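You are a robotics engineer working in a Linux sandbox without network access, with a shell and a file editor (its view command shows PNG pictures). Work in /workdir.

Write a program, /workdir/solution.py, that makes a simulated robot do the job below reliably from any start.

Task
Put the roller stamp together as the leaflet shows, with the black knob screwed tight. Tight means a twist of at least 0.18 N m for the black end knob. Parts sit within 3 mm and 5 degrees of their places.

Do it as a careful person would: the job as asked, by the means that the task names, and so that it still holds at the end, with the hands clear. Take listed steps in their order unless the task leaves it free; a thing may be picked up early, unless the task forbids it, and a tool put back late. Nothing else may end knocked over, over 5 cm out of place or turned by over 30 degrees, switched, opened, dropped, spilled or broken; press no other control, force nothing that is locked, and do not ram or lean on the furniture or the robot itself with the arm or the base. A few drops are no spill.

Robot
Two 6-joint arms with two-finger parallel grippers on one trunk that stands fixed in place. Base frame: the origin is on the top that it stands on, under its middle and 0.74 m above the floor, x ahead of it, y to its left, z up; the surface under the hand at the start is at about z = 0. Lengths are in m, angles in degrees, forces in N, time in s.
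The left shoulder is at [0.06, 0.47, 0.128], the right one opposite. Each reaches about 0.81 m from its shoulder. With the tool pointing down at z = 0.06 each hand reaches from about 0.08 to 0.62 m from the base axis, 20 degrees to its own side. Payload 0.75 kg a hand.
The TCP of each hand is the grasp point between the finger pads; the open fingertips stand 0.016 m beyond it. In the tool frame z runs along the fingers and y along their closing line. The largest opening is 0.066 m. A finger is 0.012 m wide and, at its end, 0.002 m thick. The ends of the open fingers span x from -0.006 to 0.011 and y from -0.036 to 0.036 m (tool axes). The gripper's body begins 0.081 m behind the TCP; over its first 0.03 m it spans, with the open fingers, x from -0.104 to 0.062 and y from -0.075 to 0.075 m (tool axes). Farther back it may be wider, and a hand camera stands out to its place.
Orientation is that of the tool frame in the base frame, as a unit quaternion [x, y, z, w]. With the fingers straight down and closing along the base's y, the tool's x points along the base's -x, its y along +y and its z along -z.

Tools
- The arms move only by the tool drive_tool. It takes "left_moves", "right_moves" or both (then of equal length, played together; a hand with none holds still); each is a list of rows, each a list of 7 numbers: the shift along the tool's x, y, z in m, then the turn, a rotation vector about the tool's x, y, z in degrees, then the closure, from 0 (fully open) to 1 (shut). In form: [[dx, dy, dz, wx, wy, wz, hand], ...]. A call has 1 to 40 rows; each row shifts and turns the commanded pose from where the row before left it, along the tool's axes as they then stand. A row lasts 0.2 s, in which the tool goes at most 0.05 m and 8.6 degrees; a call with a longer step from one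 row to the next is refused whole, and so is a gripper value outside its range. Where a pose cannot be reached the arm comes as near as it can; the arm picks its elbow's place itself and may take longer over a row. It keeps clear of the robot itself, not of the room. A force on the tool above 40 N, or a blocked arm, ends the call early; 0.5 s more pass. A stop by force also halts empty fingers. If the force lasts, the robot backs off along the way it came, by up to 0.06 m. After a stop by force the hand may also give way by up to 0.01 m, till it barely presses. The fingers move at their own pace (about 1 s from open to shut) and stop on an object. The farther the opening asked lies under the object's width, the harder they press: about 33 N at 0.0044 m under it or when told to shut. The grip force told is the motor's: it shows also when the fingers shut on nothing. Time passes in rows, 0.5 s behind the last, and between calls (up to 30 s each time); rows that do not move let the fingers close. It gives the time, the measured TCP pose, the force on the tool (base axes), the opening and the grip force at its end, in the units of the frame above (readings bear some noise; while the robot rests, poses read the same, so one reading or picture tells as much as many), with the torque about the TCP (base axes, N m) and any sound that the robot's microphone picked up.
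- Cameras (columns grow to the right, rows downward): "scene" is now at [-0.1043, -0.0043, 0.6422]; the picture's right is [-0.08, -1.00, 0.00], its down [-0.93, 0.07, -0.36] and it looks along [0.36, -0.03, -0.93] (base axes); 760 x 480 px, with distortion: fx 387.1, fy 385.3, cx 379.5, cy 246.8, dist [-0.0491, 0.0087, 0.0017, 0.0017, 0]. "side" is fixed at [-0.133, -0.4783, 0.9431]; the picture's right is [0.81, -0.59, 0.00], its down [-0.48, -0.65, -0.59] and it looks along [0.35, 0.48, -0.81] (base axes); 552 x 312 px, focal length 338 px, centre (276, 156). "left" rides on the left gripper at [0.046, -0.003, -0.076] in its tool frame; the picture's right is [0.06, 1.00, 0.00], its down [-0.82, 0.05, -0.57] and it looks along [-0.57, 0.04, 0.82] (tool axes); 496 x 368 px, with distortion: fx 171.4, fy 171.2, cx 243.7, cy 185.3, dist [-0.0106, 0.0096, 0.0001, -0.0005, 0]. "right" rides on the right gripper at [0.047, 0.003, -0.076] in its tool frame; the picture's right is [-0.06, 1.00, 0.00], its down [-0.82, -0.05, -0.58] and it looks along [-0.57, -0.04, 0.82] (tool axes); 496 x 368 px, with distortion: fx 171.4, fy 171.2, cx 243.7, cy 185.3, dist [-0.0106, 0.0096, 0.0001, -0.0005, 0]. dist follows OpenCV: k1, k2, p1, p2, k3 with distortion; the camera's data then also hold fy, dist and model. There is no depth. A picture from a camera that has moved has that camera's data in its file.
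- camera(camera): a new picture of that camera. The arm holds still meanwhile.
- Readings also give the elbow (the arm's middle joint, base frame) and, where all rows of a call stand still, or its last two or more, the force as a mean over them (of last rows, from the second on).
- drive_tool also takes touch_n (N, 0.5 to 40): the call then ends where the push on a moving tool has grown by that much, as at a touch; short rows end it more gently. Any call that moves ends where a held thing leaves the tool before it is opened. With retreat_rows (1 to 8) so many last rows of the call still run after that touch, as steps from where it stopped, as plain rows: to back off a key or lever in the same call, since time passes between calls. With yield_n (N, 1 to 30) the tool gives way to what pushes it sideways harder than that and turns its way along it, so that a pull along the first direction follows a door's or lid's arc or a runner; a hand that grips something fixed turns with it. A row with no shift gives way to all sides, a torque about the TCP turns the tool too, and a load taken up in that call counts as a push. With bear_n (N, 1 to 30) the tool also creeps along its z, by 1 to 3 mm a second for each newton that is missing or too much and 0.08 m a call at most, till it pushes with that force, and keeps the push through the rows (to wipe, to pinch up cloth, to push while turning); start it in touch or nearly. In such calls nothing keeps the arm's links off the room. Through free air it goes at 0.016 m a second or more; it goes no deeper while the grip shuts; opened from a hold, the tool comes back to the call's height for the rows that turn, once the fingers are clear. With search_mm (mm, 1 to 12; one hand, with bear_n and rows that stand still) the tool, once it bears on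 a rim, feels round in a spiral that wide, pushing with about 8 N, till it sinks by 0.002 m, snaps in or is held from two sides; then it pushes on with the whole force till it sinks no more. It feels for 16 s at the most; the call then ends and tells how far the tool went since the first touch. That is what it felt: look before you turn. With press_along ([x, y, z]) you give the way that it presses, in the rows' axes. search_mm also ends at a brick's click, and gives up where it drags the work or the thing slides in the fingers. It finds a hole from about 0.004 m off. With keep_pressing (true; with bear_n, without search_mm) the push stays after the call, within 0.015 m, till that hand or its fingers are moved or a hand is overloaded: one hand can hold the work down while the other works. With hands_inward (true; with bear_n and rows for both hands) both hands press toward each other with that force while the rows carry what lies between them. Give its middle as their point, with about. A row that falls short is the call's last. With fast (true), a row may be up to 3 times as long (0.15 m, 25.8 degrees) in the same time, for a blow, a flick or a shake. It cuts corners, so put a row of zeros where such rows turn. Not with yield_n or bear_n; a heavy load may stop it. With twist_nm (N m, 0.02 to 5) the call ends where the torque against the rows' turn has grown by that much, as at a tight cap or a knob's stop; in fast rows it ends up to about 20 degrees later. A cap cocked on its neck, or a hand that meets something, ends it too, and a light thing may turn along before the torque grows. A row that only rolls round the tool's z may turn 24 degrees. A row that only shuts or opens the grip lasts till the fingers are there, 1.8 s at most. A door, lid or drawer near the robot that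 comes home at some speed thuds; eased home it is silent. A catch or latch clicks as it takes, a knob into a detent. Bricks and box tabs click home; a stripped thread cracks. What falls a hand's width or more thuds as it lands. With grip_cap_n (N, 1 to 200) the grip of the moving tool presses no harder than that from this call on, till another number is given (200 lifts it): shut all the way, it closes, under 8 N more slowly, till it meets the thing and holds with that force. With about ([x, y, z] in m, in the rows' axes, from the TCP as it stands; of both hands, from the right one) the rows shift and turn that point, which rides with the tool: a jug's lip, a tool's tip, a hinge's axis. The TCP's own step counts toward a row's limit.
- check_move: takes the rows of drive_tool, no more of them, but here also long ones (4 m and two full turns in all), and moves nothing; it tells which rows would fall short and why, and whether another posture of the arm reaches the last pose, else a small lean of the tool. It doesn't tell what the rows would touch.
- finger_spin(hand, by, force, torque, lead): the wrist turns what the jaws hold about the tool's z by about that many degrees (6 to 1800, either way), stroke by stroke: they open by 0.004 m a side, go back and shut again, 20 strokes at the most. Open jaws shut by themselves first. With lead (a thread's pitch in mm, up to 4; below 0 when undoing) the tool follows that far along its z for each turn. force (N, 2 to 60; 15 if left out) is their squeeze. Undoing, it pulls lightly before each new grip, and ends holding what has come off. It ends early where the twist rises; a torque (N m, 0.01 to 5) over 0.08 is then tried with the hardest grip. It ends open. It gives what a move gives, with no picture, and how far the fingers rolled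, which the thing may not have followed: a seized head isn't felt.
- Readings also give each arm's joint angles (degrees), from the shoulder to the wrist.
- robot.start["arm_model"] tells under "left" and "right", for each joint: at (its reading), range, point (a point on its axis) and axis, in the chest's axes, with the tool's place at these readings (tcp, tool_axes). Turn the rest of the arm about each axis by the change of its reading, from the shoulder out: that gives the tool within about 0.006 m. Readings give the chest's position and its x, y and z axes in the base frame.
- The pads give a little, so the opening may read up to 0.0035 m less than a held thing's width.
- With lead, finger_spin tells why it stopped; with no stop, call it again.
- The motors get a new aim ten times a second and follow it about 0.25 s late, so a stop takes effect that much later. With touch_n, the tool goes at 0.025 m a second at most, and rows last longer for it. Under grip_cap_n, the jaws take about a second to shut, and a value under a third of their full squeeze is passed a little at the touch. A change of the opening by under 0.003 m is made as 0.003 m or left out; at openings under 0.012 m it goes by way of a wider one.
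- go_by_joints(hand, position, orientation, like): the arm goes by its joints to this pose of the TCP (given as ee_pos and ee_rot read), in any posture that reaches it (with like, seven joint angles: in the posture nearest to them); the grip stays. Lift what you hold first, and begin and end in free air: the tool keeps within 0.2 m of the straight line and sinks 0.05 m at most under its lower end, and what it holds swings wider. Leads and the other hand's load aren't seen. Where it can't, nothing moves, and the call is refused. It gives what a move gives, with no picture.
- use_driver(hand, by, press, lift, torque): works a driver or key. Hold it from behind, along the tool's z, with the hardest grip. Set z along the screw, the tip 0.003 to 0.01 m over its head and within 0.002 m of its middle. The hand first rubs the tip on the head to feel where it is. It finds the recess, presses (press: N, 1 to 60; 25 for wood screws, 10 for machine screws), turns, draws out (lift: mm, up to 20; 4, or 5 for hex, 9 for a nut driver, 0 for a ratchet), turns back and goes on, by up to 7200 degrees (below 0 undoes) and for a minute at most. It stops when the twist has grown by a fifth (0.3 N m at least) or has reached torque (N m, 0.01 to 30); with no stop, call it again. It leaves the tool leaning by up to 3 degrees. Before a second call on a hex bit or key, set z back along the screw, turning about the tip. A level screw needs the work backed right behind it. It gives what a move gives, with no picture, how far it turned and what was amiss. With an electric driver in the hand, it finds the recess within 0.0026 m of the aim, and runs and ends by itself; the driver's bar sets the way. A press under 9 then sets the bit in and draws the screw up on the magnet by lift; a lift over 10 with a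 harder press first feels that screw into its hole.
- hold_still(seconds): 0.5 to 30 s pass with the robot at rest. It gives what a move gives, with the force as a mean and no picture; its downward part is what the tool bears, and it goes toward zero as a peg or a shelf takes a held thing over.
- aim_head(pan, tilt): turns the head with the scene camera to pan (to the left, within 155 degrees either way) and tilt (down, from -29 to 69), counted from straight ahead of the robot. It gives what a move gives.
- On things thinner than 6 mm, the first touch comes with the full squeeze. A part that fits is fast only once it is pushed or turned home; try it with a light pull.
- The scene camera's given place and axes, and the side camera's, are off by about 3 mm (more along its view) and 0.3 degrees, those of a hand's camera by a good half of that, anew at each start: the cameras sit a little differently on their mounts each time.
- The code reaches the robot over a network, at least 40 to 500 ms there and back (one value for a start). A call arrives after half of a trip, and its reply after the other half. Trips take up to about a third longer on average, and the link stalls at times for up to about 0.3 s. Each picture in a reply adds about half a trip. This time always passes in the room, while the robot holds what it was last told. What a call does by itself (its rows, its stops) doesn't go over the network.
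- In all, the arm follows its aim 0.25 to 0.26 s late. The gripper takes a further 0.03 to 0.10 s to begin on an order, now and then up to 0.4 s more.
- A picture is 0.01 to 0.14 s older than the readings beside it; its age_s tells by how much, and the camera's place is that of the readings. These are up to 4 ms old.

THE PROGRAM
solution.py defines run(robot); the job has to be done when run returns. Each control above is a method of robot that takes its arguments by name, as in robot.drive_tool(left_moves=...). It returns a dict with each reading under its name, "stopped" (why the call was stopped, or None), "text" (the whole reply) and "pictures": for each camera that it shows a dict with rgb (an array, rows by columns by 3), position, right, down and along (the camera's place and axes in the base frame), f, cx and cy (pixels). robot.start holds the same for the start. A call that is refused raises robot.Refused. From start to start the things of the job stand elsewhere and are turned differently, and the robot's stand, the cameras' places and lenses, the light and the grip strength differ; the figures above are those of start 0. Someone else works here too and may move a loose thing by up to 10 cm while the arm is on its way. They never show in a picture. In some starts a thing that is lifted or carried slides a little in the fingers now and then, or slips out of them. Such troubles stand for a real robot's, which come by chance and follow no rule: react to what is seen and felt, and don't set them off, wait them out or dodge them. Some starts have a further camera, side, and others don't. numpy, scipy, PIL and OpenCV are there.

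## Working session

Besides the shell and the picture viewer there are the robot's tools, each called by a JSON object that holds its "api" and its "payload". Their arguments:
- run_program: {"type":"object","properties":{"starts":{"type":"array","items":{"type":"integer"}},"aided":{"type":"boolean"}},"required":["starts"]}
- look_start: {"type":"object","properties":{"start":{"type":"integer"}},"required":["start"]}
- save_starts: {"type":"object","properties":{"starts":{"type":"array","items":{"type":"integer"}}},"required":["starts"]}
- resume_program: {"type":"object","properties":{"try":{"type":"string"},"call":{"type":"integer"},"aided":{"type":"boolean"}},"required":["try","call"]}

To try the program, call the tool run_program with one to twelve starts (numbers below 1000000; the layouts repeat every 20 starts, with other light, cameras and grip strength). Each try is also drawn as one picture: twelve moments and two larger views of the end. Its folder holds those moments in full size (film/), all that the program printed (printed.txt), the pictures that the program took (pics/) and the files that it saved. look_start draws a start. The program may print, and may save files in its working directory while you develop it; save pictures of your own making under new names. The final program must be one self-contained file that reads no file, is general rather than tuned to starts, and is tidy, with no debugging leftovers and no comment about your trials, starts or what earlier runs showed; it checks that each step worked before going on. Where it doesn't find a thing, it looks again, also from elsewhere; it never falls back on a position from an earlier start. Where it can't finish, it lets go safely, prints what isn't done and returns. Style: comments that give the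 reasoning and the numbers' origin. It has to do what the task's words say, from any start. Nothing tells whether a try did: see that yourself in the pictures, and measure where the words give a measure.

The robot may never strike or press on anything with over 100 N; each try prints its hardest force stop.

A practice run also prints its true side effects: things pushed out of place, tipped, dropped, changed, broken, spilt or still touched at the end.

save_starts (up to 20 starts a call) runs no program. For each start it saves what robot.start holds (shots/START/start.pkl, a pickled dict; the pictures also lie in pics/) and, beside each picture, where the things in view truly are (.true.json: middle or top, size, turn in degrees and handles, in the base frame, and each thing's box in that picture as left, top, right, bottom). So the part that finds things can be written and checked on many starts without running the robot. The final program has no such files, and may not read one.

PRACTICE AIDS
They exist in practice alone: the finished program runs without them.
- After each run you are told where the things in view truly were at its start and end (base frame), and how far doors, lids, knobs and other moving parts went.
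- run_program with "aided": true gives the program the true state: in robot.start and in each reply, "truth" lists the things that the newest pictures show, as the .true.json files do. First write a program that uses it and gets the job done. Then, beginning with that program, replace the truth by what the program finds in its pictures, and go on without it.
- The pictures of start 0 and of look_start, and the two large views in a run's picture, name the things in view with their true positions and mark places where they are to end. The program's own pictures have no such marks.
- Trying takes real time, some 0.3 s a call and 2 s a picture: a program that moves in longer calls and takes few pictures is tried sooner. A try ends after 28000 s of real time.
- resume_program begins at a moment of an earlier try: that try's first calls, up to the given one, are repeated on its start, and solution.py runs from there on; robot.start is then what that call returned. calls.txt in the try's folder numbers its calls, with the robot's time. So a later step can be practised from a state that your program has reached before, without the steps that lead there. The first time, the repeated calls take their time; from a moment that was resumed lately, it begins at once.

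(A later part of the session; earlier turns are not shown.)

```bash
cd /workdir && cat src/d_things.py
```

```text
# ---------------------------------------------------------------- the things (sizes in mm, measured in pictures)

# The body's frame: origin on the table under the axle, x from the block toward the axle.
BLOCK = Prism(-112.3, -34.0, 18.2, (8.3, 4.7), 0, 56.8, bevel=1.0, pitch=2.0)
TONGUE = Prism(-60, 18, 18, (2, 17), 0, 4, pitch=3.0)
AXLE = cylinder(5.5, 4, 57)
STUD = cylinder(3, 57, 72)
PIN = cylinder(2.2, 57, 63.7, x=-57.0)
STACK = cylinder(24, 4, 57)             # the room that the wheels take up

BOARD = Prism(-90, 90, 90, (0.01, 0.01), 0, 9, pitch=10.0)
FELT_SQUARE = Prism(-86, 86, 86, (0.01, 0.01), 0, 9, pitch=5.0)
BOARD_SHAPE = Shape(lambda eye: FELT_SQUARE.edges(eye, TOP), FELT)
RIB = Prism(32, 77, 4, (0.01, 0.01), 9, 17, pitch=4.0)      # one board has two, 32 mm to either side of its middle

# What the hands have to keep off, with a margin.
TABLE = Prism(-1000, 1000, 1000, (1, 1), -100, 0, pitch=500)
POST = cylinder(65, 0, 700)
ARM_BASE = cylinder(110, 0, 200)
LEAFLET = Prism(-20, 200, 230, (1, 1), -100, 330, pitch=50)
LEAFLET_LEAN = 26 * DEG
# The other hand, in its tool frame: fingers, rail, camera with bracket, and wrist.
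HAND = [Prism(-20, 20, 45, (1, 1), -81, 16, pitch=50), Prism(-22, 22, 75, (1, 1), -111, -81, pitch=50),
        Prism(-120, 62, 38, (1, 1), -125, -72, pitch=50), cylinder(57, -300, -111)]


def clearances(points, obstacles):
    """For sets of points, the least distance of each set from each obstacle (a solid and its pose)."""
    return np.stack([solid.distance(apply(inv(placed), points)).min(-1) for solid, placed in obstacles], -1)


class Thing(Shape):
    """A loose thing. Its frame's z is its axis and solids give its bulk.

    The fingers close along its y on a width, at the point waist, with their ends past it by one of the
    reaches: the first if there is room, since a deep grip leaves most for the thing to slide.
    """

    def __init__(self, name, outline, material, solids, width, reaches, waist=(0, 0, 0), is_round=True):
        super().__init__(outline, material)
        self.name, self.solids, self.is_round = name, solids, is_round
        self.width, self.reaches, self.waist = width * MM, np.array(reaches) * MM, np.array(waist) * MM
        self.corners = np.vstack([solid.corners for solid in solids])
        self.half_height = self.corners[:, 2].max()
        self.reversible = len(solids) == 1
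        self.pose, self.was_held = None, False
        self.seat = None                # where it belongs in the body's frame
        self.gates = []                 # the ends of the shafts that it has to pass on the way there: (z, x)


def either_face(outline):
    """Extends an outline of a top face to a thing that looks the same from below."""
    def mirrored(eye):
        mirror = np.array([1, 1, 1 if eye[2] > 0 else -1])
        return tuple(column * mirror for column in outline(eye * mirror))
    return mirrored


def make_body():
    def outline(eye):
        return joined(clear_of(BLOCK.edges(eye, ("far", "flanks")), eye, TONGUE), hollow(PIN.edges(eye, ("far",))))
    return Thing("body", outline, RED, [BLOCK, TONGUE, AXLE, STUD], 36.4, (10, 7, 4), (-62, 0, 44), is_round=False)


def make_ring(name, material, radius, thickness, edges):
    rim, bore = (cylinder(r, -thickness / 2, thickness / 2) for r in (radius, 6.2))
    outline = either_face(lambda eye: joined(rim.edges(eye, edges), hollow(bore.edges(eye, TOP))))
    return Thing(name, outline, material, [rim], 2 * radius, thickness / 2 - np.array([1.2, 2.2, 3.5]))


def make_wheel(colour, material):
    """Only its top face counts: the stamps stand out over the lower rim."""
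    return make_ring(colour + " wheel", material, 22.9, 12, TOP)


def make_spacer(which):
    return make_ring(which + " spacer", WHITE, 14.1, 8, TOP + ("foot",))


def make_plate():
    slab = Prism(-44, 44, 15.9, (1, 1), -2.5, 2.5, bevel=0.8)
    holes = [cylinder(3.6, -2.5, 2.1, x) for x in (-28.7, 28.7)]
    outline = either_face(lambda eye: joined(slab.edges(eye, ("far",)), *(hollow(hole.edges(eye, TOP)) for hole in holes)))
    return Thing("side plate", outline, RED, [slab], 31.8, (5, 3.5, 2, 1, 0.3), is_round=False)


def make_knob():
    disc, hub, bore = cylinder(12.9, -2.2, 8), cylinder(7.4, -8, -2.2), cylinder(3.0, -8, 8)
    mouth = either_face(lambda eye: hollow(bore.edges(eye, TOP)))

    def outline(eye):
        return joined(clear_of(disc.edges(eye, SILHOUETTE), eye, hub), clear_of(hub.edges(eye, SILHOUETTE), eye, disc),
                      mouth(eye))
    return Thing("knob", outline, GLOSSY_BLACK, [disc, hub], 25.8, (7.5, 5.2, 3), (0, 0, 2.9))


# ---------------------------------------------------------------- finding things from above

CELL = 1.5 * MM
GRID = np.stack(np.meshgrid(np.arange(-0.06, 0.62, CELL), np.arange(-0.62, 0.62, CELL), [0.0], indexing="ij"), -1)[:, :, 0]


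def cells(points):
    """(column, row) in the grid under these points."""
    return (np.asarray(points)[..., 1::-1] - GRID[0, 0, 1::-1]) / CELL


def around(place, radius):
    return norm(GRID[..., :2] - place[:2], axis=-1) < radius


def from_above(view, height):
    """The picture laid onto the grid at that height, and where it has anything to show."""
    pixels = view.pixels(GRID + Z * height)
    return view.colours(pixels), view.shows(pixels)


def stencil(outline_points):
    """A kernel that takes the mean over a convex outline round the origin."""
    size = int(np.abs(outline_points[:, :2]).max() / CELL) + 8
    hull = cv2.convexHull(np.round((outline_points[:, 1::-1] / CELL + size) * 16).astype(np.int32))
    return cv2.fillConvexPoly(np.zeros((2 * size + 1,) * 2, np.float32), hull, 1.0, shift=4)


def blob_score(likeness, mask, border=0.5):
    """How fully the material fills the mask at each place, less a share of how much of it lies just outside."""
    outside = cv2.dilate(mask, np.ones((11, 11))) - cv2.dilate(mask, np.ones((5, 5)))
    return cv2.filter2D(likeness.astype(np.float32), -1, mask / mask.sum() - border * outside / outside.sum())


def peaks(score, least, count, apart):
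    """The best places of a score map, as (row, column)."""
    score, found = score.copy(), []
    while len(found) < count and score.max() > least:
        row, column = np.unravel_index(np.argmax(score), score.shape)
        found.append((row, column))
        cv2.circle(score, (int(column), int(row)), int(apart / CELL), 0, -1)
    return found


def find_boards(view):
    """The two felt-covered boards, the left one first."""
    rgb, seen = from_above(view, BOARD.top)
    felt = (cv2.blur(FELT(cv2.blur(rgb, (3, 3))) * (rgb.max(-1) > 0.25) * seen, (3, 3)) > 0.5).astype(np.uint8)
    _, labels, stats, _ = cv2.connectedComponentsWithStats(felt)
    boards = []
    for label in 1 + np.argsort(-stats[1:, cv2.CC_STAT_AREA])[:4]:
        centre, size, angle = cv2.minAreaRect((GRID[labels == label][:, :2] / MM).astype(np.float32))
        if 150 < min(size) and max(size) < 200:
            guess = upright(np.r_[centre, 0] * MM, wrapped(4 * angle * DEG) / 4)
            spread = [10 * MM, 10 * MM, 0.1 * MM, 1e-3, 1e-3, 5 * DEG]
            boards.append(Fit([view], BOARD_SHAPE, guess, spread, (5, 3, 2, 1.5)).pose)
    return sorted(boards[:2], key=lambda board: -board[1, 3])


def find_ribs(view, boards):
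    """The board that has the ribs and their two poses on it: the side of a board that shows most bare wood there."""
    def bare_wood(side):
        index, ribs = side
        crest = np.linspace(36 * MM, 73 * MM, 20)[:, None] * X + RIB.top * Z
        return WOOD(view.colours(view.pixels([apply(boards[index] @ rib, crest) for rib in ribs]))).sum()

    sides = [(index, [upright((0, 0, 0), quarter * 90 * DEG) @ shift(Y * y * MM) for y in (32, -32)])
             for index in range(len(boards)) for quarter in range(4)]
    return max(sides, key=bare_wood)


def find_leaflet(view):
    """The middle of the leaflet's foot, with x pointing under the leaflet.

    Its bottom row has a red drawing larger than any real part; the foot is the long edge from shadow
    to white a few centimetres in front of that.
    """
    rgb, seen = from_above(view, 0.0)
    red = (RED(rgb) > 0.5) & seen & (GRID[..., 0] > 0.28)
    _, _, stats, centres = cv2.connectedComponentsWithStats(red.astype(np.uint8))
    wide = [i for i in range(1, len(stats))
            if stats[i, cv2.CC_STAT_WIDTH] * CELL > 0.14 and stats[i, cv2.CC_STAT_AREA] * CELL ** 2 > 0.006]
    if not wide:
        return None
    drawing = GRID[tuple(np.round(centres[wide[0]][::-1]).astype(int))]
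    rise = np.clip(ndimage.gaussian_filter(rgb.min(-1), 1.5, order=(1, 0)), -0.02, 0.02)
    feet = [upright(drawing, yaw * DEG) @ shift([-ahead, 0.1, 0])
            for yaw in np.arange(-15, 15.1, 1.0) for ahead in np.arange(0.05, 0.10, CELL)]
    line = np.linspace(-0.19, 0.19, 100)[:, None] * Y
    return max(feet, key=lambda foot: ndimage.map_coordinates(rise, cells(apply(foot, line)).T[::-1], order=1).sum())


def find_body(view, body, fitted, ground):
    """The upright body's pose: its silhouette is tried on the red patches, turned every way.

    Once wheels hide the tongue, it is their colours that tell the front from the back.
    """
    height = 30 * MM
    rgb, seen = from_above(view, height)
    red, wheels = RED(rgb) * seen * ground, np.max([material(rgb) for material in (TEAL, YELLOW, PINK)], axis=0) * seen
    pieces = [(BLOCK.corners, 1.0), (TONGUE.corners, 1.0)]
    pieces += [(apply(part.seat, part.corners), 1.0 if part.material is RED else 2.0) for part in fitted]
    best, found = 0.55, None
    for row, column in peaks(cv2.GaussianBlur(red.astype(np.float32), (0, 0), 12), 0.3, 2, 50 * MM):
        window = np.s_[max(row - 90, 0):row + 90, max(column - 90, 0):column + 90]
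        for yaw in np.arange(0, 360, 6) * DEG:
            trial = upright(GRID[row, column], yaw) @ shift(X * 60 * MM)
            mask = np.zeros((201, 201), np.float32)
            for corners, label in sorted(pieces, key=lambda piece: -norm(apply(trial, piece[0].mean(0)) - view.eye)):
                rays = apply(trial, corners) - view.eye
                shadow = view.eye + rays * (height - view.eye[2]) / rays[:, 2:]
                hull = cv2.convexHull(np.round((cells(shadow) - [column, row] + 100) * 16).astype(np.int32))
                cv2.fillConvexPoly(mask, hull, label, shift=4)
            score = blob_score(red[window], np.float32(mask == 1))
            if (mask == 2).any():
                score += 0.4 * blob_score(wheels[window], np.float32(mask == 2), 0)
            if score.max() > best:
                at = np.unravel_index(np.argmax(score), score.shape)
                best, found = score.max(), shift(GRID[window][at] - GRID[row, column]) @ trial
    say("   find body", round(float(best), 2), None if found is None else (found[:2, 3] / MM, heading(found[:3, 0]) / DEG))  # dev
    if found is None:
        return None
    return Fit([view], body, found, [4 * MM, 4 * MM, 0.1 * MM, 1e-3, 1e-3, 4 * DEG], (3, 2, 1.5)).pose


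def find_part(view, part, ground):
    """Places on that ground where the part seems to lie, the likeliest first."""
    height = 17 * MM
    rgb, seen = from_above(view, height)
    rim, yaws = part.solids[0].corners, np.zeros(1) if part.is_round else np.arange(0, 180, 7.5) * DEG
    if part.material is WHITE:
        # A white ring hardly stands out from the table, but its dark hole with white all round does.
        pale = rgb.min(-1) * GREY(rgb)
        ring = [np.roll(pale, np.round(10 * MM / CELL * np.array([np.cos(a), np.sin(a)])).astype(int), (0, 1))
                for a in np.arange(12) * 30 * DEG]
        scores = [2 * (np.sort(ring, axis=0)[1:6].mean(0) - cv2.blur(rgb.max(-1), (3, 3))) + 0.25]
    else:
        likeness = part.material(rgb) * seen
        scores = [blob_score(likeness, stencil(0.9 * rim @ turn(Z * yaw).T), 0.8) for yaw in yaws]
    best = np.max(scores, axis=0) * seen * ground
    found = peaks(best, 0.4, 3, 0.9 * np.ptp(rim[:, 0]))
    say("   find", part.name, [(round(float(best[at]), 2), (GRID[at][:2] / MM).round().tolist()) for at in found])  # dev
    return [upright(GRID[at] + Z * (height - part.half_height / 2), yaws[np.argmax([score[at] for score in scores])])
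            for at in found]


def find_stud(view, guess):
    """The stud's middle: the grey patch in the red side plate, within 6 mm of the guess. None if there is no such patch."""
    cell = 0.25 * MM
    offsets = np.stack(np.meshgrid(*[np.arange(-36, 37) * cell] * 2, [0.0]), -1)[:, :, 0]
    for radius in (9 * MM, 6 * MM):
        pixels = view.pixels(guess + offsets)
        red, green, _ = np.moveaxis(view.colours(pixels), -1, 0)
        grey = ramp((red - green) / (red + green + 0.01), 0.3, 0.12) * view.shows(pixels) * (norm(offsets, axis=-1) < radius)
        # Seen from straight above, the stud and the hole round it cover 40 square millimetres.
        say("   stud area %.0f" % (grey.sum() * cell ** 2 / MM ** 2), end="")  # dev
        if not 15 < grey.sum() * (cell / MM) ** 2 < 80:
            return None
        guess = guess + np.tensordot(grey, offsets) / grey.sum()
    return guess


def measure(views, part, guess, supports):
    """The best fit of a part that lies near the guess: flat, tilted over an edge, on its side or upside down.

    From above, the knob looks much the same either way up, so a fit also has to rest on one of the supports.
    """
    def merit(fit):
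        hover = abs(clearances(apply(fit.pose, part.corners), supports).min())
        return fit.score - 0.08 * ramp(hover, 2 * MM, 6 * MM)

    tilts = [(0, 1), (25, 6), (55, 6), (90, 8), (180, 1)] if part.is_round else [(0, 1), (18, 6)]
    yaw = turn(Z * heading(guess[:3, 0]))
    starts = [guess[:3, :3]] + [turn(turn(Z * way) @ X * tilt * DEG) @ yaw
                                for tilt, count in tilts for way in np.arange(count) * 2 * np.pi / count]
    spread = [8 * MM] * 3 + [25 * DEG] * 3
    waist = apply(guess, part.waist)
    fit = max((Fit(views, part, pose(start, waist) @ shift(-part.waist), spread) for start in starts), key=merit)
    if part.reversible and fit.pose[2, 2] < 0:
        fit.pose = fit.pose @ pose(turn(X * np.pi))
    if part.is_round:
        # With the frame's y level, a grip across it takes a tilted part at equal heights.
        axis = fit.pose[:3, 2]
        fit.pose[:3, :3] = turn(Z * heading(axis)) @ turn(Y * angle_between(axis, Z))
    return fit
```

```bash
cd /workdir && sed -n 1,520p src/e_job.py
```

```text
# ---------------------------------------------------------------- the job

TRAVEL_HEIGHT = 0.115           # of the TCP: a part in the fingers then clears the stud by 2 cm
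RUN_UP = 28 * MM                # from where the fingers come straight in: the thickest part, and some room
SURE = 0.25                     # share of an outline that has to show as edges for a fit to count
STEEPEST = 50 * DEG             # lean of the hand at which its camera comes down to the height of its fingertips
TIGHT = 0.18                    # N m, from the task
PITCH = 1 * MM                  # of the stud's M6 thread
STROKE = 120 * DEG              # a roll of the wrist that keeps the camera's bracket away from the other hand
CIRCLE = np.arange(0, 360, 15) * DEG


def spread_out(poses, points):
    """The points as they lie at each of the poses."""
    poses = np.asarray(poses)
    return points @ poses[:, :3, :3].transpose(0, 2, 1) + poses[:, None, :3, 3]


def crowding(room, scale, overlap=0.0):
    """A cost for each candidate that rises steeply as it comes near to obstacles; infinite beyond that overlap."""
    return np.where(room.min(-1) > -overlap, np.exp(-np.maximum(room, -overlap) / scale).sum(-1), np.inf)


def tilt_of(tool):
    return angle_between(tool[:3, 2], -Z)


def slant_of(grip):
    """How far a held part's axis is from the fingers' direction."""
    return angle_between(grip[:3, 2], -Z)


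def lies_at(view, thing, placed):
    """Whether this picture by itself shows the thing at that pose."""
    return Fit([view], thing, placed, [MM] * 3 + [2 * DEG] * 3, (2, 1.5)).score > 0.7 * SURE


class Job:
    def __init__(self, robot):
        self.robot = robot
        self.left, self.right = self.arms = Arm(robot, "left"), Arm(robot, "right")
        self.body, self.plate, self.knob = make_body(), make_plate(), make_knob()
        # The leaflet's order, from the bottom up.
        rings = [make_wheel("teal", TEAL), make_spacer("first"), make_wheel("yellow", YELLOW), make_spacer("second"),
                 make_wheel("pink", PINK)]
        height = TONGUE.top
        for ring in rings:
            ring.seat = shift(Z * (height + ring.half_height))
            ring.gates = [(STUD.top, 0.0), (AXLE.top, 0.0)]
            height += 2 * ring.half_height
        self.plate.seat = shift([-28.6 * MM, 0, AXLE.top + self.plate.half_height])
        self.knob.seat = shift(Z * (AXLE.top + 2 * self.plate.half_height + self.knob.half_height))
        self.plate.gates = [(STUD.top, 0.0), (PIN.top, PIN.middle[0])]
        self.loose, self.fitted = rings + [self.plate, self.knob], []
        self.laid_aside = []
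        self.setbacks, self.chance = 0, np.random.default_rng(0)        # mishaps since the last part went on
        self.screwed = 0.0              # how far the knob has gone down the thread
        self.twist = 0.0                # that the knob has been seen to take
        self.boards = self.ribs = self.leaflet = self.workplace = None

    # ------------------------------------------------------------ getting about

    def other(self, arm):
        return self.arms[1 - self.arms.index(arm)]

    def supports(self, arm):
        """What parts can lie on, as pairs of a solid and its pose."""
        found = [(TABLE, np.eye(4))]
        if self.ribs is not None:
            found += [(BOARD, board) for board in arm.boards]
            found += [(RIB, arm.boards[self.ribs[0]] @ rib) for rib in self.ribs[1]]
        return found

    def obstacles(self, arm, without=()):
        """Everything known, as pairs of a solid and its pose."""
        found = self.supports(arm) + [(POST, arm.origin)] + [(ARM_BASE, shift(each.base)) for each in self.arms]
        if self.leaflet is not None:
            found.append((LEAFLET, self.leaflet @ pose(turn(Y * LEAFLET_LEAN))))
        found += [(solid, self.other(arm).pose) for solid in HAND]
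        without = (*without, arm.load)
        placed = [(thing, thing.pose) for thing in [self.body] + self.loose if thing.pose is not None]
        placed += [(part, self.body.pose @ part.seat) for part in self.fitted if self.body not in without]
        return found + [(solid, where) for thing, where in placed if thing not in without for solid in thing.solids]

    @staticmethod
    def bulk(arm):
        """Points all over the hand and what it holds, in the tool frame."""
        points = hand_points(arm.width)
        return points if arm.load is None else np.vstack([points, apply(arm.grip, arm.load.corners[::3])])

    def room_along(self, arm, joints, waypoints, points, obstacles):
        """The points' least clearance from each obstacle on a way through the waypoints; -1 if there is no such way."""
        stations = [joints]
        for waypoint in waypoints:
            leg = arm.path(stations[-1], waypoint, 15 * MM)
            if leg is None:
                return -1.0
            stations += leg
        return clearances(spread_out([arm.true_pose(joints)[0] for joints in stations[1:]], points), obstacles).min(0)

    def routes(self, arm, goal):
        """Ways to the goal, the short ones first: up, across and down, if need be by a place where the hand can turn."""
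        start = arm.pose
        if norm(start[:2, 3] - goal[:2, 3]) < 0.06:
            yield [goal]
        places = [np.array([x, y * np.sign(arm.base[1])]) for x in (0.2, 0.23, 0.28) for y in (-0.06, 0.04, 0.14, 0.24)]
        places.sort(key=lambda place: norm(place - start[:2, 3]) + norm(place - goal[:2, 3]))
        # The body stays low if it can, so that it would land on its foot if it slipped.
        for height in (start[2, 3] if arm.load is self.body else TRAVEL_HEIGHT) + np.array([0, 0.02, 0.05, 0.08]):
            up, over = (shift(Z * max(height - end[2, 3], 0)) @ end for end in (start, goal))
            # A stretched arm can't rise straight up.
            drawn_in = shift(unit((arm.base - start[:3, 3]) * [1, 1, 0]) * 0.03) @ up
            for first in (up, drawn_in):
                yield [first, over, goal]
                for place in places:
                    yield [first, pose(start[:3, :3], [*place, height]), pose(goal[:3, :3], [*place, height]), over, goal]

    def travel(self, arm, goal, within=2 * MM):
        points, obstacles = self.bulk(arm), self.obstacles(arm)
        # The ends are given, so a way can't be expected to have more room than they do.
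        ends = clearances(spread_out([arm.pose, goal], points), obstacles).min(0)
        ways = ((route, share) for share in (0.5, 0.15) for route in self.routes(arm, goal))
        for route, share in ways:
            wanted = np.minimum(share * np.minimum(ends, 24 * MM), ends - 2 * MM)
            if np.all(self.room_along(arm, arm.joints, route, points, obstacles) > wanted):
                for waypoint, following in zip(route, route[1:]):
                    if norm(gap(waypoint, following)) > MM and norm(gap(arm.pose, waypoint)) > 3 * MM:
                        arm.go(waypoint, 8 * MM, stride=45 * MM)
                return arm.go(goal, within)
        raise Trouble(f"the {arm.side} hand has no free way to {np.round(goal[:3, 3], 3)}")

    def park(self, arm):
        """Ahead of its own shoulder, where the arm hides nothing and is out of the other's way."""
        goal = pose(pointing_down(np.pi), arm.base + [0.3, 0, 0.22])
        if norm(gap(arm.pose, goal)[:3]) > 30 * MM:
            self.travel(arm, goal, 10 * MM)

    def choose(self, arm, tools, costs, turning=0.05, onward=None):
        """The index of the cheapest tool pose that the arm can reach, with a small price on the wrist's turning.

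        onward may give for each pose a second one that the arm has to get to from there.
        """
        best, lowest = None, np.inf
        # Once things keep going wrong, the costs are shaken a little, so that the same choice isn't made again.
        costs = costs + self.chance.uniform(0, 0.2 * np.clip(self.setbacks - 1, 0, 4), len(costs))
        # The robot keeps clear of itself by its own rules, so poses within 20 degrees and 6 cm of a declined one cost more.
        for goal in arm.declined:
            costs += 3 * np.exp(-(((np.array(tools) - goal) * [2, 2, 2, 1 / 0.06]) ** 2).sum((1, 2)))
        for index in np.argsort(costs)[:300]:
            if costs[index] >= lowest:
                break
            # The hand comes to it from above. The margin is for what later measurements change.
            goals = [tools[index]] + ([onward[index]] if onward else [])
            stations = [arm.solve(shift(Z * rise) @ goal, margin=7 * DEG)
                        for goal in goals for rise in (max(TRAVEL_HEIGHT - goal[2, 3], 0), 0)]
            if all(joints is not None for joints in stations):
                cost = costs[index] + turning * np.abs(np.diff([arm.joints] + stations[1::2], axis=0))[:, 3:].sum()
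                # Near the end of the reach, a millimetre costs the elbow a degree.
                cost += 4 * ramp(min(joints[2] for joints in stations), 35 * DEG, 25 * DEG)
                if cost < lowest:
                    best, lowest = index, cost
        if best is None:
            raise Blocked(f"the {arm.side} hand finds no room near {np.round(tools[0][:3, 3], 3)}")
        return best

    def look(self, arm):
        return arm.look() if arm.load is None else self.measure_grip(arm)

    def look_at(self, arm, target, distance, earlier=(), sides=CIRCLE):
        """A hand camera's picture of the target, from a direction some 35 degrees off those of the earlier views."""
        # The free part of the picture is ahead of the fingers: round 10 degrees off the tool's axis, or 0 with a load.
        sight = turn(Y * (-10 * DEG if arm.load is None else 0)) @ Z
        tools = [pose(pointing_down(side, lean * DEG), target) @ shift(-distance * sight - [0.046, 0, -0.076])
                 for side in sides for lean in (0, -15, 20)]
        costs = crowding(clearances(spread_out(tools, self.bulk(arm)), self.obstacles(arm)) - 8 * MM, 8 * MM)
        for i, tool in enumerate(tools):
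            apart = min([angle_between(tool[:3, :3] @ sight, target - view.eye) for view in earlier], default=np.pi)
            costs[i] += 0.5 * tilt_of(tool) + 3 * max(35 * DEG - apart, 0)
        self.travel(arm, tools[self.choose(arm, tools, costs, 0.1)], 5 * MM)
        return self.look(arm)

    # ------------------------------------------------------------ finding things

    def overviews(self):
        """Pictures of the head's camera with the arms parked: straight ahead first, then turned a little."""
        for arm in self.arms:
            self.park(arm)
        for pan, tilt in ((0, 66), (15, 60), (-15, 60)):
            self.robot.aim_head(pan=pan, tilt=tilt)
            reply = self.robot.camera(camera="scene")
            note_truth(reply)  # dev
            yield View(reply["pictures"]["scene"])

    def ground(self):
        """Where loose things can lie: on or near the boards or between them, but not in the robot or the leaflet."""
        middle = shift((self.boards[0][:3, 3] + self.boards[1][:3, 3]) / 2)
        ground = np.any([BOARD.distance(apply(inv(place), GRID)) < 0.15 for place in (*self.boards, middle)], axis=0)
        ground &= ~around(np.zeros(3), 0.06) & ~around(self.left.base, 0.12) & ~around(self.right.base, 0.12)
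        behind, aside, _ = np.moveaxis(apply(inv(self.leaflet), GRID), -1, 0)
        return ground & ((behind < -10 * MM) | (np.abs(aside) > 0.22 + 0.25 * behind))

    def hide_body(self, view):
        for solid in (BLOCK, TONGUE, STUD, STACK if self.fitted else AXLE):
            view.paint(view.covered, apply(self.body.pose, solid.corners), 2)
        return view

    def is_over_seat(self, part, within):
        return part.pose is not None and norm(gap(self.body.pose @ part.seat, part.pose)[:2]) < within

    def is_on(self, part):
        """Whether a part's pose is that of a fitted one.

        The knob only has to be on the stud. A plate that missed the pin would lie on its end, 7 degrees aslant.
        """
        if not self.is_over_seat(part, 7 * MM):
            return False
        lift, slant = part.pose[2, 3] - part.seat[2, 3], angle_between(part.pose[:3, 2], Z)
        return lift > -5 * MM if part is self.knob else lift < 3.5 * MM and slant < (4 if part is self.plate else 10) * DEG

    def survey(self):
        """Rough places of everything."""
        for view in self.overviews():
            boards, leaflet = find_boards(view), find_leaflet(view)
            if len(boards) == 2 and leaflet is not None:
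                self.boards = self.left.boards = self.right.boards = boards
                self.leaflet, self.ribs = leaflet, find_ribs(view, boards)
                if self.update(view):
                    return
        raise Trouble("the boards, the leaflet or the body aren't to be seen")

    def update(self, view):
        """Takes the rough places of the body and the loose parts from an overview. Tells whether it shows the body."""
        ground = self.ground()
        body = find_body(view, self.body, self.fitted, ground)
        if body is None:
            return False
        self.body.pose = body
        self.hide_body(view)
        for i, part in enumerate(self.loose):
            places = find_part(view, part, ground)[sum(other.material is part.material for other in self.loose[:i]):]
            # What was left on the body can't be told from it at this distance.
            if not self.is_over_seat(part, 20 * MM):
                part.pose = places[0] if places else None
        return True

    def show_boards(self, arm, view, sightings):
        """Adds the boards' edges in this view to the sightings and refits the arm. Returns the angle left over.

        Until the far board has been sighted, an error of the shoulder's joint can put it 3 cm from where it's expected.
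        """
        ways = np.array([0 * X, X, -X, Y, -Y]) * 15 * MM
        for index in [self.arms.index(arm)] if len(sightings) < 3 else [0, 1]:
            board = arm.boards[index]
            fits = [Fit([view], BOARD_SHAPE, board, np.repeat([5 * MM, DEG], 3))]
            if sum(sighting[1] == index for sighting in sightings) < 3:
                spread = np.repeat([20 * MM, 4 * DEG] if len(sightings) < 3 else [12 * MM, DEG], 3)
                fits += [Fit([view], BOARD_SHAPE, board, spread, (25, 18, 12, 8, 5, 3, 2, 1.5), shift(way) @ board)
                         for way in ways]
            fit = max(fits, key=lambda fit: fit.score * (fit.count > 25))
            if fit.score > SURE and fit.count > 25:
                points, across, _, offsets, strength = match_edges(view, BOARD_SHAPE, fit.pose, 1.5)
                good = np.flatnonzero((strength > 0.25) & (np.abs(offsets) < 0.7))[::2]
                normals = unit(across[good]) @ view.pose[:3, :3]
                sightings.append((view.joints, index, apply(inv(fit.pose), points[good]), normals))
        return arm.calibrate(sightings, self.boards) if sightings else np.inf
< truncated lines 268-276 >
..., 270, 0), (middle + Z * 0.14, 180, 0), (middle + Z * 0.12, 90, 0)]
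        detour = [(place + Z * 0.03, side + 25, lean) for place, side, lean in tour]
        sightings, miss = [], np.inf
        for stop, (place, side, lean) in enumerate(tour + detour):
            if stop >= len(tour) and len(sightings) >= 7:
                break
            with contextlib.suppress(Trouble):
                self.travel(arm, pose(pointing_down(inward * side * DEG, lean * DEG), place), 10 * MM)
                miss = self.show_boards(arm, arm.look(), sightings)
        if len(sightings) < 5 or miss > 0.25 * DEG:
            raise Trouble(f"the {arm.side} hand's camera doesn't see the boards well enough")
        self.park(arm)

    def guesses(self, arm, part):
        """Places to try for a part: where it was, what the head's camera shows, the stud, what the hand's camera shows."""
        if part.pose is not None:
            yield part.pose
        ground = self.ground() & around(arm.base, 0.62)
        view = next(self.overviews())
        self.update(view)
        yield from find_part(view, part, ground)
        if part is self.loose[0] and part.was_held:
            yield self.body.pose @ shift([part.seat[0, 3], 0, AXLE.top + 3 * MM + part.half_height])
        # What slips out over the body can land behind it, hidden from the head.
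        board = arm.boards[self.arms.index(arm)][:3, 3]
        behind = apply(self.body.pose, X * -45 * MM) + X * 45 * MM
        for target in (behind, board) if part.was_held else (board, behind):
            views = []
            with contextlib.suppress(Blocked):
                for _ in range(3):
                    views.append(self.hide_body(self.look_at(arm, target, 0.22, views)))
                    yield from find_part(views[-1], part, ground)[:2]

    def sight(self, arm, part, guess):
        """Two close pictures of a part near the guess and its pose in them, or None if it isn't there."""
        views = [self.look_at(arm, guess[:3, 3], 0.135)]
        places = find_part(views[0], part, around(guess[:3, 3], 25 * MM))
        fit = max((measure(views, part, place, self.supports(arm)) for place in [guess] + places[:1]),
                  key=lambda fit: fit.score)
        show("first", views[0], part, fit)  # dev
        if fit.score > 0.8 * SURE:
            views.append(self.look_at(arm, fit.pose[:3, 3], 0.125, views))
            fit = measure(views, part, fit.pose, self.supports(arm))
            show("second", views[1], part, fit)  # dev
            # Seen edge-on, a ring's outline fits any straight edge, but it does so from one side only.
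            if fit.score > SURE and all(lies_at(view, part, fit.pose) for view in views):
                return views, fit.pose

    def locate(self, arm, part):
        """Measures the part's pose, and its neighbours', and returns the pictures.

        Where the fingers would find no room, the search goes on: it may be a look-alike, or have a twin.
        """
        crowded = []
        for guess in self.guesses(arm, part):
            if any(norm(gap(guess, place)[:2]) < 15 * MM for place in crowded):
                continue
            try:
                # Whether it's on already can only be told if the same arm has measured the body, too.
                if norm(gap(self.body.pose @ part.seat, guess)[:2]) < 25 * MM:
                    self.locate_body(arm)
                sighting = self.sight(arm, part, guess)
            except Trouble:
                continue
            if sighting is None:
                continue
            views, part.pose = sighting
            for other in self.loose:
                if other is not part and other.pose is not None and norm(gap(other.pose, part.pose)[:3]) < 0.1:
                    near = measure(views, other, other.pose, self.supports(arm))
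                    show("neighbour", views[1], other, near)  # dev
                    if norm(gap(near.pose, part.pose)[:3]) < 5 * MM:
                        other.pose = crowded[0] if crowded else None        # the twins have changed roles
                    elif near.score > SURE:
                        other.pose = near.pose
            with contextlib.suppress(Blocked):
                if self.is_on(part) or self.plan_grip(arm, part):
                    return views
            crowded.append(part.pose)
        part.pose = crowded[0] if crowded else None
        raise Blocked(f"the {part.name} " + ("can't be got at" if crowded else "isn't to be found"))

    # ------------------------------------------------------------ handling parts

    def plan_grip(self, arm, part, destination=None):
        """The part's pose in the tool frame and the opening for the roomiest grip, as square to the part as can be."""
        # Where the robot's post stands right beside the body, only the block's rear end can be had.
        waists = [(part.waist, 0.0)] + [(part.waist - X * 35 * MM, 2.0)] * (part is self.body)
        options = []
        for side in CIRCLE if part.is_round else (0, np.pi):
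            for lean in np.arange(-150, 151, 7.5) * DEG:
                if tilt_of(part.pose @ pose(pointing_down(side, lean))) > STEEPEST:
                    continue
                for (rank, reach), (waist, price) in itertools.product(enumerate(part.reaches), waists):
                    grip = shift([PAD, 0, TIP - reach]) @ inv(pose(pointing_down(side, lean), waist))
                    options.append((grip, price + 0.25 * rank + 2 * abs(lean) + 0.5 * (lean != 0)))
        tools = [part.pose @ inv(grip) for grip, _ in options]
        onward = None if destination is None else [destination @ inv(grip) for grip, _ in options] * 2
        obstacles, costs, openings = self.obstacles(arm), np.zeros(0), part.width + np.array([13, 7]) * MM
        for opening in openings:
            # The hand needs room on its way in, too. The arm is soft enough for a fingertip to brush something.
            points = np.vstack([hand_points(opening), hand_points(opening) - Z * RUN_UP])
            room = clearances(spread_out(tools, points), obstacles)
            costs = np.r_[costs, crowding(room, 2.5 * MM, 1.5 * MM) + [cost for _, cost in options]]
        if onward:
            room = clearances(spread_out(onward, hand_points(openings[0])), self.obstacles(arm, [part]))
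            costs += crowding(room, 2.5 * MM)
        best = self.choose(arm, tools * 2, costs, onward=onward)
        say("   grip: cost %.2f" % costs[best], "tilt %.0f" % (tilt_of(tools[best % len(tools)]) / DEG), "open", openings[best // len(tools)], "in hand %.0f" % (angle_between(options[best % len(tools)][0][:3, 2], -Z) / DEG))  # dev
        return options[best % len(tools)][0], openings[best // len(tools)]

    def holds(self, arm, part):
        """The opening reads up to 3.5 mm under a held width."""
        return -5 * MM < arm.width - part.width < 2 * MM

    def measure_grip(self, arm, fresh=False):
        """Fits the held part's pose in the tool frame. Returns the picture with the part marked as covering it."""
        part, view = arm.load, arm.look()
        own = copy.copy(view)
        own.pose = arm.mount
        shape = Shape(part.outline, part.material, in_hand=True)
        if fresh and part is self.knob:
            # Seen from the side and this close, its hub shows which way up it really is.
            flipped = arm.grip @ shift(part.waist) @ pose(turn(Y * np.pi)) @ shift(-part.waist)
            scores = [Fit([own], shape, grip, [1.5 * MM, 0.5 * MM, 1.5 * MM] + [2 * DEG] * 3).score
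                      for grip in (arm.grip, flipped)]
            say("   way up", np.round(scores, 2))  # dev
            arm.grip = flipped if scores[1] > scores[0] + 0.05 else arm.grip
        # The pads centre and square the part along their closing line; it can slide and pivot between them.
        spread = [3 * MM, 0.5 * MM, 2 * MM, 3 * DEG, 10 * DEG, 2 * DEG]
        fit = max((Fit([own], shape, arm.grip, spread, start=moved(arm.grip, np.r_[0, 0, 0, 0, pivot * DEG, 0]))
                   for pivot in (0, -20, 20)), key=lambda fit: fit.score)
        show("held", own, shape, fit, arm.grip)  # dev
        if not self.holds(arm, part) or fit.score < 0.7 * SURE:
            raise Trouble(f"the {part.name} doesn't sit in the fingers")
        arm.grip = fit.pose
        for solid in part.solids:
            view.paint(view.covered, apply(view.tool @ arm.grip, solid.corners), 3)
        return view

    def pick(self, arm, part, views, destination=None):
        """Grips and lifts a thing that has just been measured in these views."""
        grip, opening = self.plan_grip(arm, part, destination)
        arm.set_fingers(opening)
        self.travel(arm, part.pose @ inv(grip) @ shift(Z * -RUN_UP))
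        spread = [3 * MM] * 3 + ([0.3 * DEG] * 2 + [3 * DEG] if part is self.body else [5 * DEG] * 3)
        # Look again on the way in and just before closing: the part may have been moved meanwhile.
        for back in (12 * MM, 0.0, 0.0):
            views.append(arm.look())
            fit = Fit(views[-3:], part, part.pose, spread, (5, 3, 2, 1.5))
            show("approach", views[-1], part, fit, part.pose)  # dev
            if not lies_at(views[-1], part, fit.pose):
                raise Trouble(f"the {part.name} is no longer where it was")
            part.pose = fit.pose
            goal = part.pose @ inv(grip) @ shift(Z * -back)
            if not arm.is_at(goal, 0.8 * MM):
                arm.go(goal, 0.8 * MM, stride=8 * MM)
        arm.set_fingers(0)
        say("   closed: width %.1f force %.1f" % (arm.width / MM, arm.reply[arm.side + "_gripper_force"]))  # dev
        if not self.holds(arm, part):
            raise Trouble(f"the fingers missed the {part.name}")
        arm.load, arm.grip, part.was_held = part, grip, True
        rise = 25 * MM
        if part is not self.body and self.is_over_seat(part, 20 * MM):
            rise = max(rise, STUD.top + 15 * MM - part.pose[2, 3])
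        arm.go(shift(Z * rise) @ arm.pose, 5 * MM, stride=8 * MM)
        self.measure_grip(arm, fresh=True)

    def let_go(self, arm, rise=25 * MM):
        """Opens a little and draws the fingers back."""
        if arm.load is not None:
            arm.load.pose = arm.pose @ arm.grip
        if arm.closure == 1:
            arm.set_fingers(min(max(arm.width + 10 * MM, 35 * MM), OPEN))
        arm.load = None
        arm.move(arm.pose @ shift(Z * -rise), 10 * MM, free=False)

    def set_down(self, arm, where):
        """Lowers the load to that pose, and 2 mm more so that it's sure to rest there, and lets go."""
        self.travel(arm, shift(Z * 25 * MM) @ where @ inv(arm.grip), 5 * MM)
        with contextlib.suppress(Trouble):      # what sits askew beyond measuring has to be put down all the same
            self.measure_grip(arm)
        tool = pose(arm.pose[:3, :3], where[:3, 3] - arm.pose[:3, :3] @ arm.grip[:3, 3])
        tool[2, 3] += apply(where, arm.load.corners)[:, 2].min() - apply(tool @ arm.grip, arm.load.corners)[:, 2].min()
        arm.go(shift(Z * 5 * MM) @ tool, 2 * MM, 8 * MM)
        arm.move(shift(Z * -2 * MM) @ tool, 3 * MM, free=False)
        self.let_go(arm)

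    def lay_down(self, arm):
        """Lays the load on a free patch of felt: upright if the hand can lean that far, else on its side, else as it is.

        Let go within 28 degrees of upright, even the knob falls back onto its hub; it would take 39 to tip it.
        """
        part, board = arm.load, arm.boards[self.arms.index(arm)]
        slant = np.arctan2(arm.grip[0, 2], -arm.grip[2, 2])
        rests = [(quarters * np.sign(slant) * 90 * DEG + miss, 3 * quarters + 4 * abs(miss))
                 for quarters in range(3) for miss in np.arange(-28, 29, 7) * DEG]
        rests = sorted((rest for rest in rests if abs(slant - rest[0]) <= STEEPEST), key=lambda rest: rest[1])
        options = []
        for rest, cost in rests[:9]:
            for side in CIRCLE[::2]:
                turned = pose(pointing_down(side, slant - rest) @ arm.grip[:3, :3])
                height = BOARD.top - apply(turned, part.corners)[:, 2].min()
                options += [(shift(apply(board, [x, y, 0]) + Z * height) @ turned, cost)
                            for x in np.linspace(-0.05, 0.05, 5) for y in np.linspace(-0.05, 0.05, 5)]
        places = [place for place, _ in options]
        tools, obstacles = [place @ inv(arm.grip) for place in places], self.obstacles(arm)
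        costs = crowding(clearances(spread_out(tools, hand_points(part.width + 8 * MM)), obstacles), 2.5 * MM)
        # The next grip needs room all round, and a part that hangs over the board's edge would tip.
        beside = [each for each in obstacles if each[0] not in (TABLE, BOARD)]
        costs += crowding(clearances(spread_out(places, part.corners[::5]), beside) - 4 * MM, 12 * MM)
        costs += [cost + 10 * norm(place[:2, 3] - board[:2, 3]) * (1 if part.is_round else 2) for place, cost in options]
        self.set_down(arm, places[self.choose(arm, tools, costs)])

    # ------------------------------------------------------------ the workplace

    def body_is_handy(self):
        if self.workplace is None:
            return False
        astray = gap(self.workplace, self.body.pose)
        return norm(astray[:2]) < 20 * MM and abs(astray[5]) < 10 * DEG

    def place_for_body(self, left_over, away_from):
        """The roomiest place between the boards for the body, with that share of its turn still to do; or None.

        Both hands have to reach the axle from above, which they do only near the middle, and the left one
        the block from behind. With the body's heading above -90 degrees, its wrist would be straight for that.
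        """
        slack, yaw = 0.0 if away_from is None else 0.06, -100 * DEG
        swing = upright(self.body.waist, left_over * wrapped(heading(self.body.pose[:3, 0]) - yaw)) @ shift(-self.body.waist)
        axles = np.array([(x, y, 0) for x in np.arange(0.19 - slack / 3, 0.211 + slack, 0.02)
                          for y in np.arange(-0.06 - slack, 0.021 + slack, 0.01)])
        places = [upright(axle, yaw) @ swing for axle in axles]
        points = spread_out(places, np.vstack([BLOCK.corners, STACK.corners])[::4])
        beside = [each for each in self.obstacles(self.left, [self.body]) if each[0] is not TABLE]
        costs = crowding(clearances(points, beside), 12 * MM) + 10 * norm(axles - [0.205, -0.025, 0], axis=1)
        if away_from is not None:
            costs += 5 * crowding(clearances(points, [(away_from.solids[0], away_from.pose)]), 25 * MM)
        return None if np.isinf(costs.min()) else places[np.argmin(costs)]

    def plans_for_body(self, away_from):
        """Arms and places for moving the body: with all of its turn if a grip suits both ends, else with half or none."""
        nearer = self.arm_for(self.body)
        self.park(nearer)
        for left_over in (0, 0.5, 1):
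```

```bash
cd /workdir && cat tmp/g1.py && cat tmp/fb.py && cat dev/r11.py && cat dev/r12.py
```

```text
import sys;sys.path.insert(0,'dev')
from replay import *
import copy
S=module(sys.argv[1]);np.set_printoptions(precision=1,suppress=True,linewidth=200)
MM,DEG=S.MM,S.DEG
run='058_start21315'
start=pickle.load(open('shots/21315/start.pkl','rb'))
job,P,L,R=setup(S,run,start)
sc=S.View(load([p for n,c,p in P if c=='scene' and n>0][0]))
job.leaflet,job.ribs=S.find_leaflet(sc),S.find_ribs(sc,job.boards)
arm=job.right;s=[]
for p in R: m=job.show_boards(arm,view_of(S,arm,p),s)
job.fitted=job.loose[:5];job.loose=job.loose[5:]
F={n:p for n,c,p in P}
job.update(S.View(load(F[407])))
part=job.plate
views=[view_of(S,arm,F[n],0.040) for n in(410,412)]
fit=S.measure(views,part,part.pose,job.supports(arm));part.pose=fit.pose
B=arm.boards[1]
print('plate',fit.score,(S.inv(B)@fit.pose)[:3,3]/MM,S.angle_between(fit.pose[:3,2],S.Z)/DEG)
for v in views:
    f=S.Fit([v],S.BOARD_SHAPE,B,np.repeat([5*MM,DEG],3));print('board',round(f.score,2),f.count,S.gap(B,f.pose)/np.repeat([MM,DEG],3))
grip,op=job.plan_grip(arm,part)
print('grip',grip[:3,3]/MM,'open',op/MM,'slant',S.slant_of(grip)/DEG)
tool=part.pose@S.inv(grip)
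for w in np.linspace(op,part.width,5):
    print('width %.1f'%(w/MM),S.clearances(S.apply(tool,S.hand_points(w)),job.supports(arm))/MM)
ims=[]
for n in (410,412,415,417,419):
    v=view_of(S,arm,F[n],op if n>412 else 0.040)
    print(n,'tool vs goal',S.gap(tool,v.tool)/np.repeat([MM,DEG],3))
    im=cv2.resize(cv2.imread(F[n]),None,fx=3,fy=3,interpolation=cv2.INTER_CUBIC);im=np.clip(im*1.6,0,255).astype(np.uint8)
    for rib in job.ribs[1]:
        for q in v.pixels(S.apply(B@rib,S.RIB.corners)): cv2.circle(im,tuple(np.round(q*3+1).astype(int).tolist()),1,(255,0,0),-1)
    for q in v.pixels(S.apply(tool,S.hand_points(op)[:12])): cv2.circle(im,tuple(np.round(q*3+1).astype(int).tolist()),2,(0,255,255),-1)
    ims.append(im[60:660,420:1020])
cv2.imwrite('tmp/a.png',np.vstack([np.hstack(ims[:3]),np.hstack(ims[3:]+[0*ims[0]])]))
pickle.dump(dict(plate=part.pose,B=B),open('tmp/g1.pkl','wb'))
import sys;sys.path.insert(0,'dev')
from replay import *
S=module('tmp/final_057.py');np.set_printoptions(precision=1,suppress=True,linewidth=200,sign=' ')
MM,DEG=S.MM,S.DEG
def view(d):
    v=S.View.__new__(S.View);v.__dict__.update(d);v.rgb=cv2.imdecode(d['rgb'],1).astype(np.float32)/160;v.covered=cv2.imdecode(d['covered'],0);return v
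for run in sorted(os.listdir('runs')):
    if run[:3] not in sys.argv[1].split(','): continue
    st=pickle.load(open(f'runs/{run}/states.pkl','rb'))['step 0'];rec=pickle.load(open(f'runs/{run}/log.pkl','rb'))[1]
    B0=[st['arms'][i]['boards'][i] for i in(0,1)];B=list(B0)
    print(run)
    for a,b in zip(rec,rec[1:]):
        if a[1]=='first' and b[1]=='second':
            views=[view(a[3]),view(b[3])];i=0 if b[4][1,3]>0 else 1
            kept=S.Fit(views,S.BOARD_SHAPE,B[i],[MM]*3+[0.3*DEG]*3,(2,1.5))
            f=S.Fit(views,S.BOARD_SHAPE,B[i],[8*MM,8*MM,MM,0.3*DEG,0.3*DEG,2*DEG],(16,12,8,5,3,2,1.5))
            take=f.score>kept.score+0.1 and f.score>S.SURE
            if take: B[i]=S.upright(f.pose[:3,3]*[1,1,0],S.heading(f.pose[:3,0]))
            print('  ',i,b[2].ljust(14),'kept %.2f new %.2f n %3d'%(kept.score,f.score,f.count),S.gap(B0[i],f.pose)/np.repeat([MM,DEG],3),'TAKE' if take else '')
KEEP=True
def run(robot):
    job=restore(robot,STATE)
    for arm in job.arms:
        arm.drive([np.zeros(6)]*2)
    job.recover()
    job.assemble();job.finish()
def run(robot):
    job=Job(robot);job.survey()
    for arm in job.arms: job.calibrate(arm)
    mark(job,'calibrated')
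```

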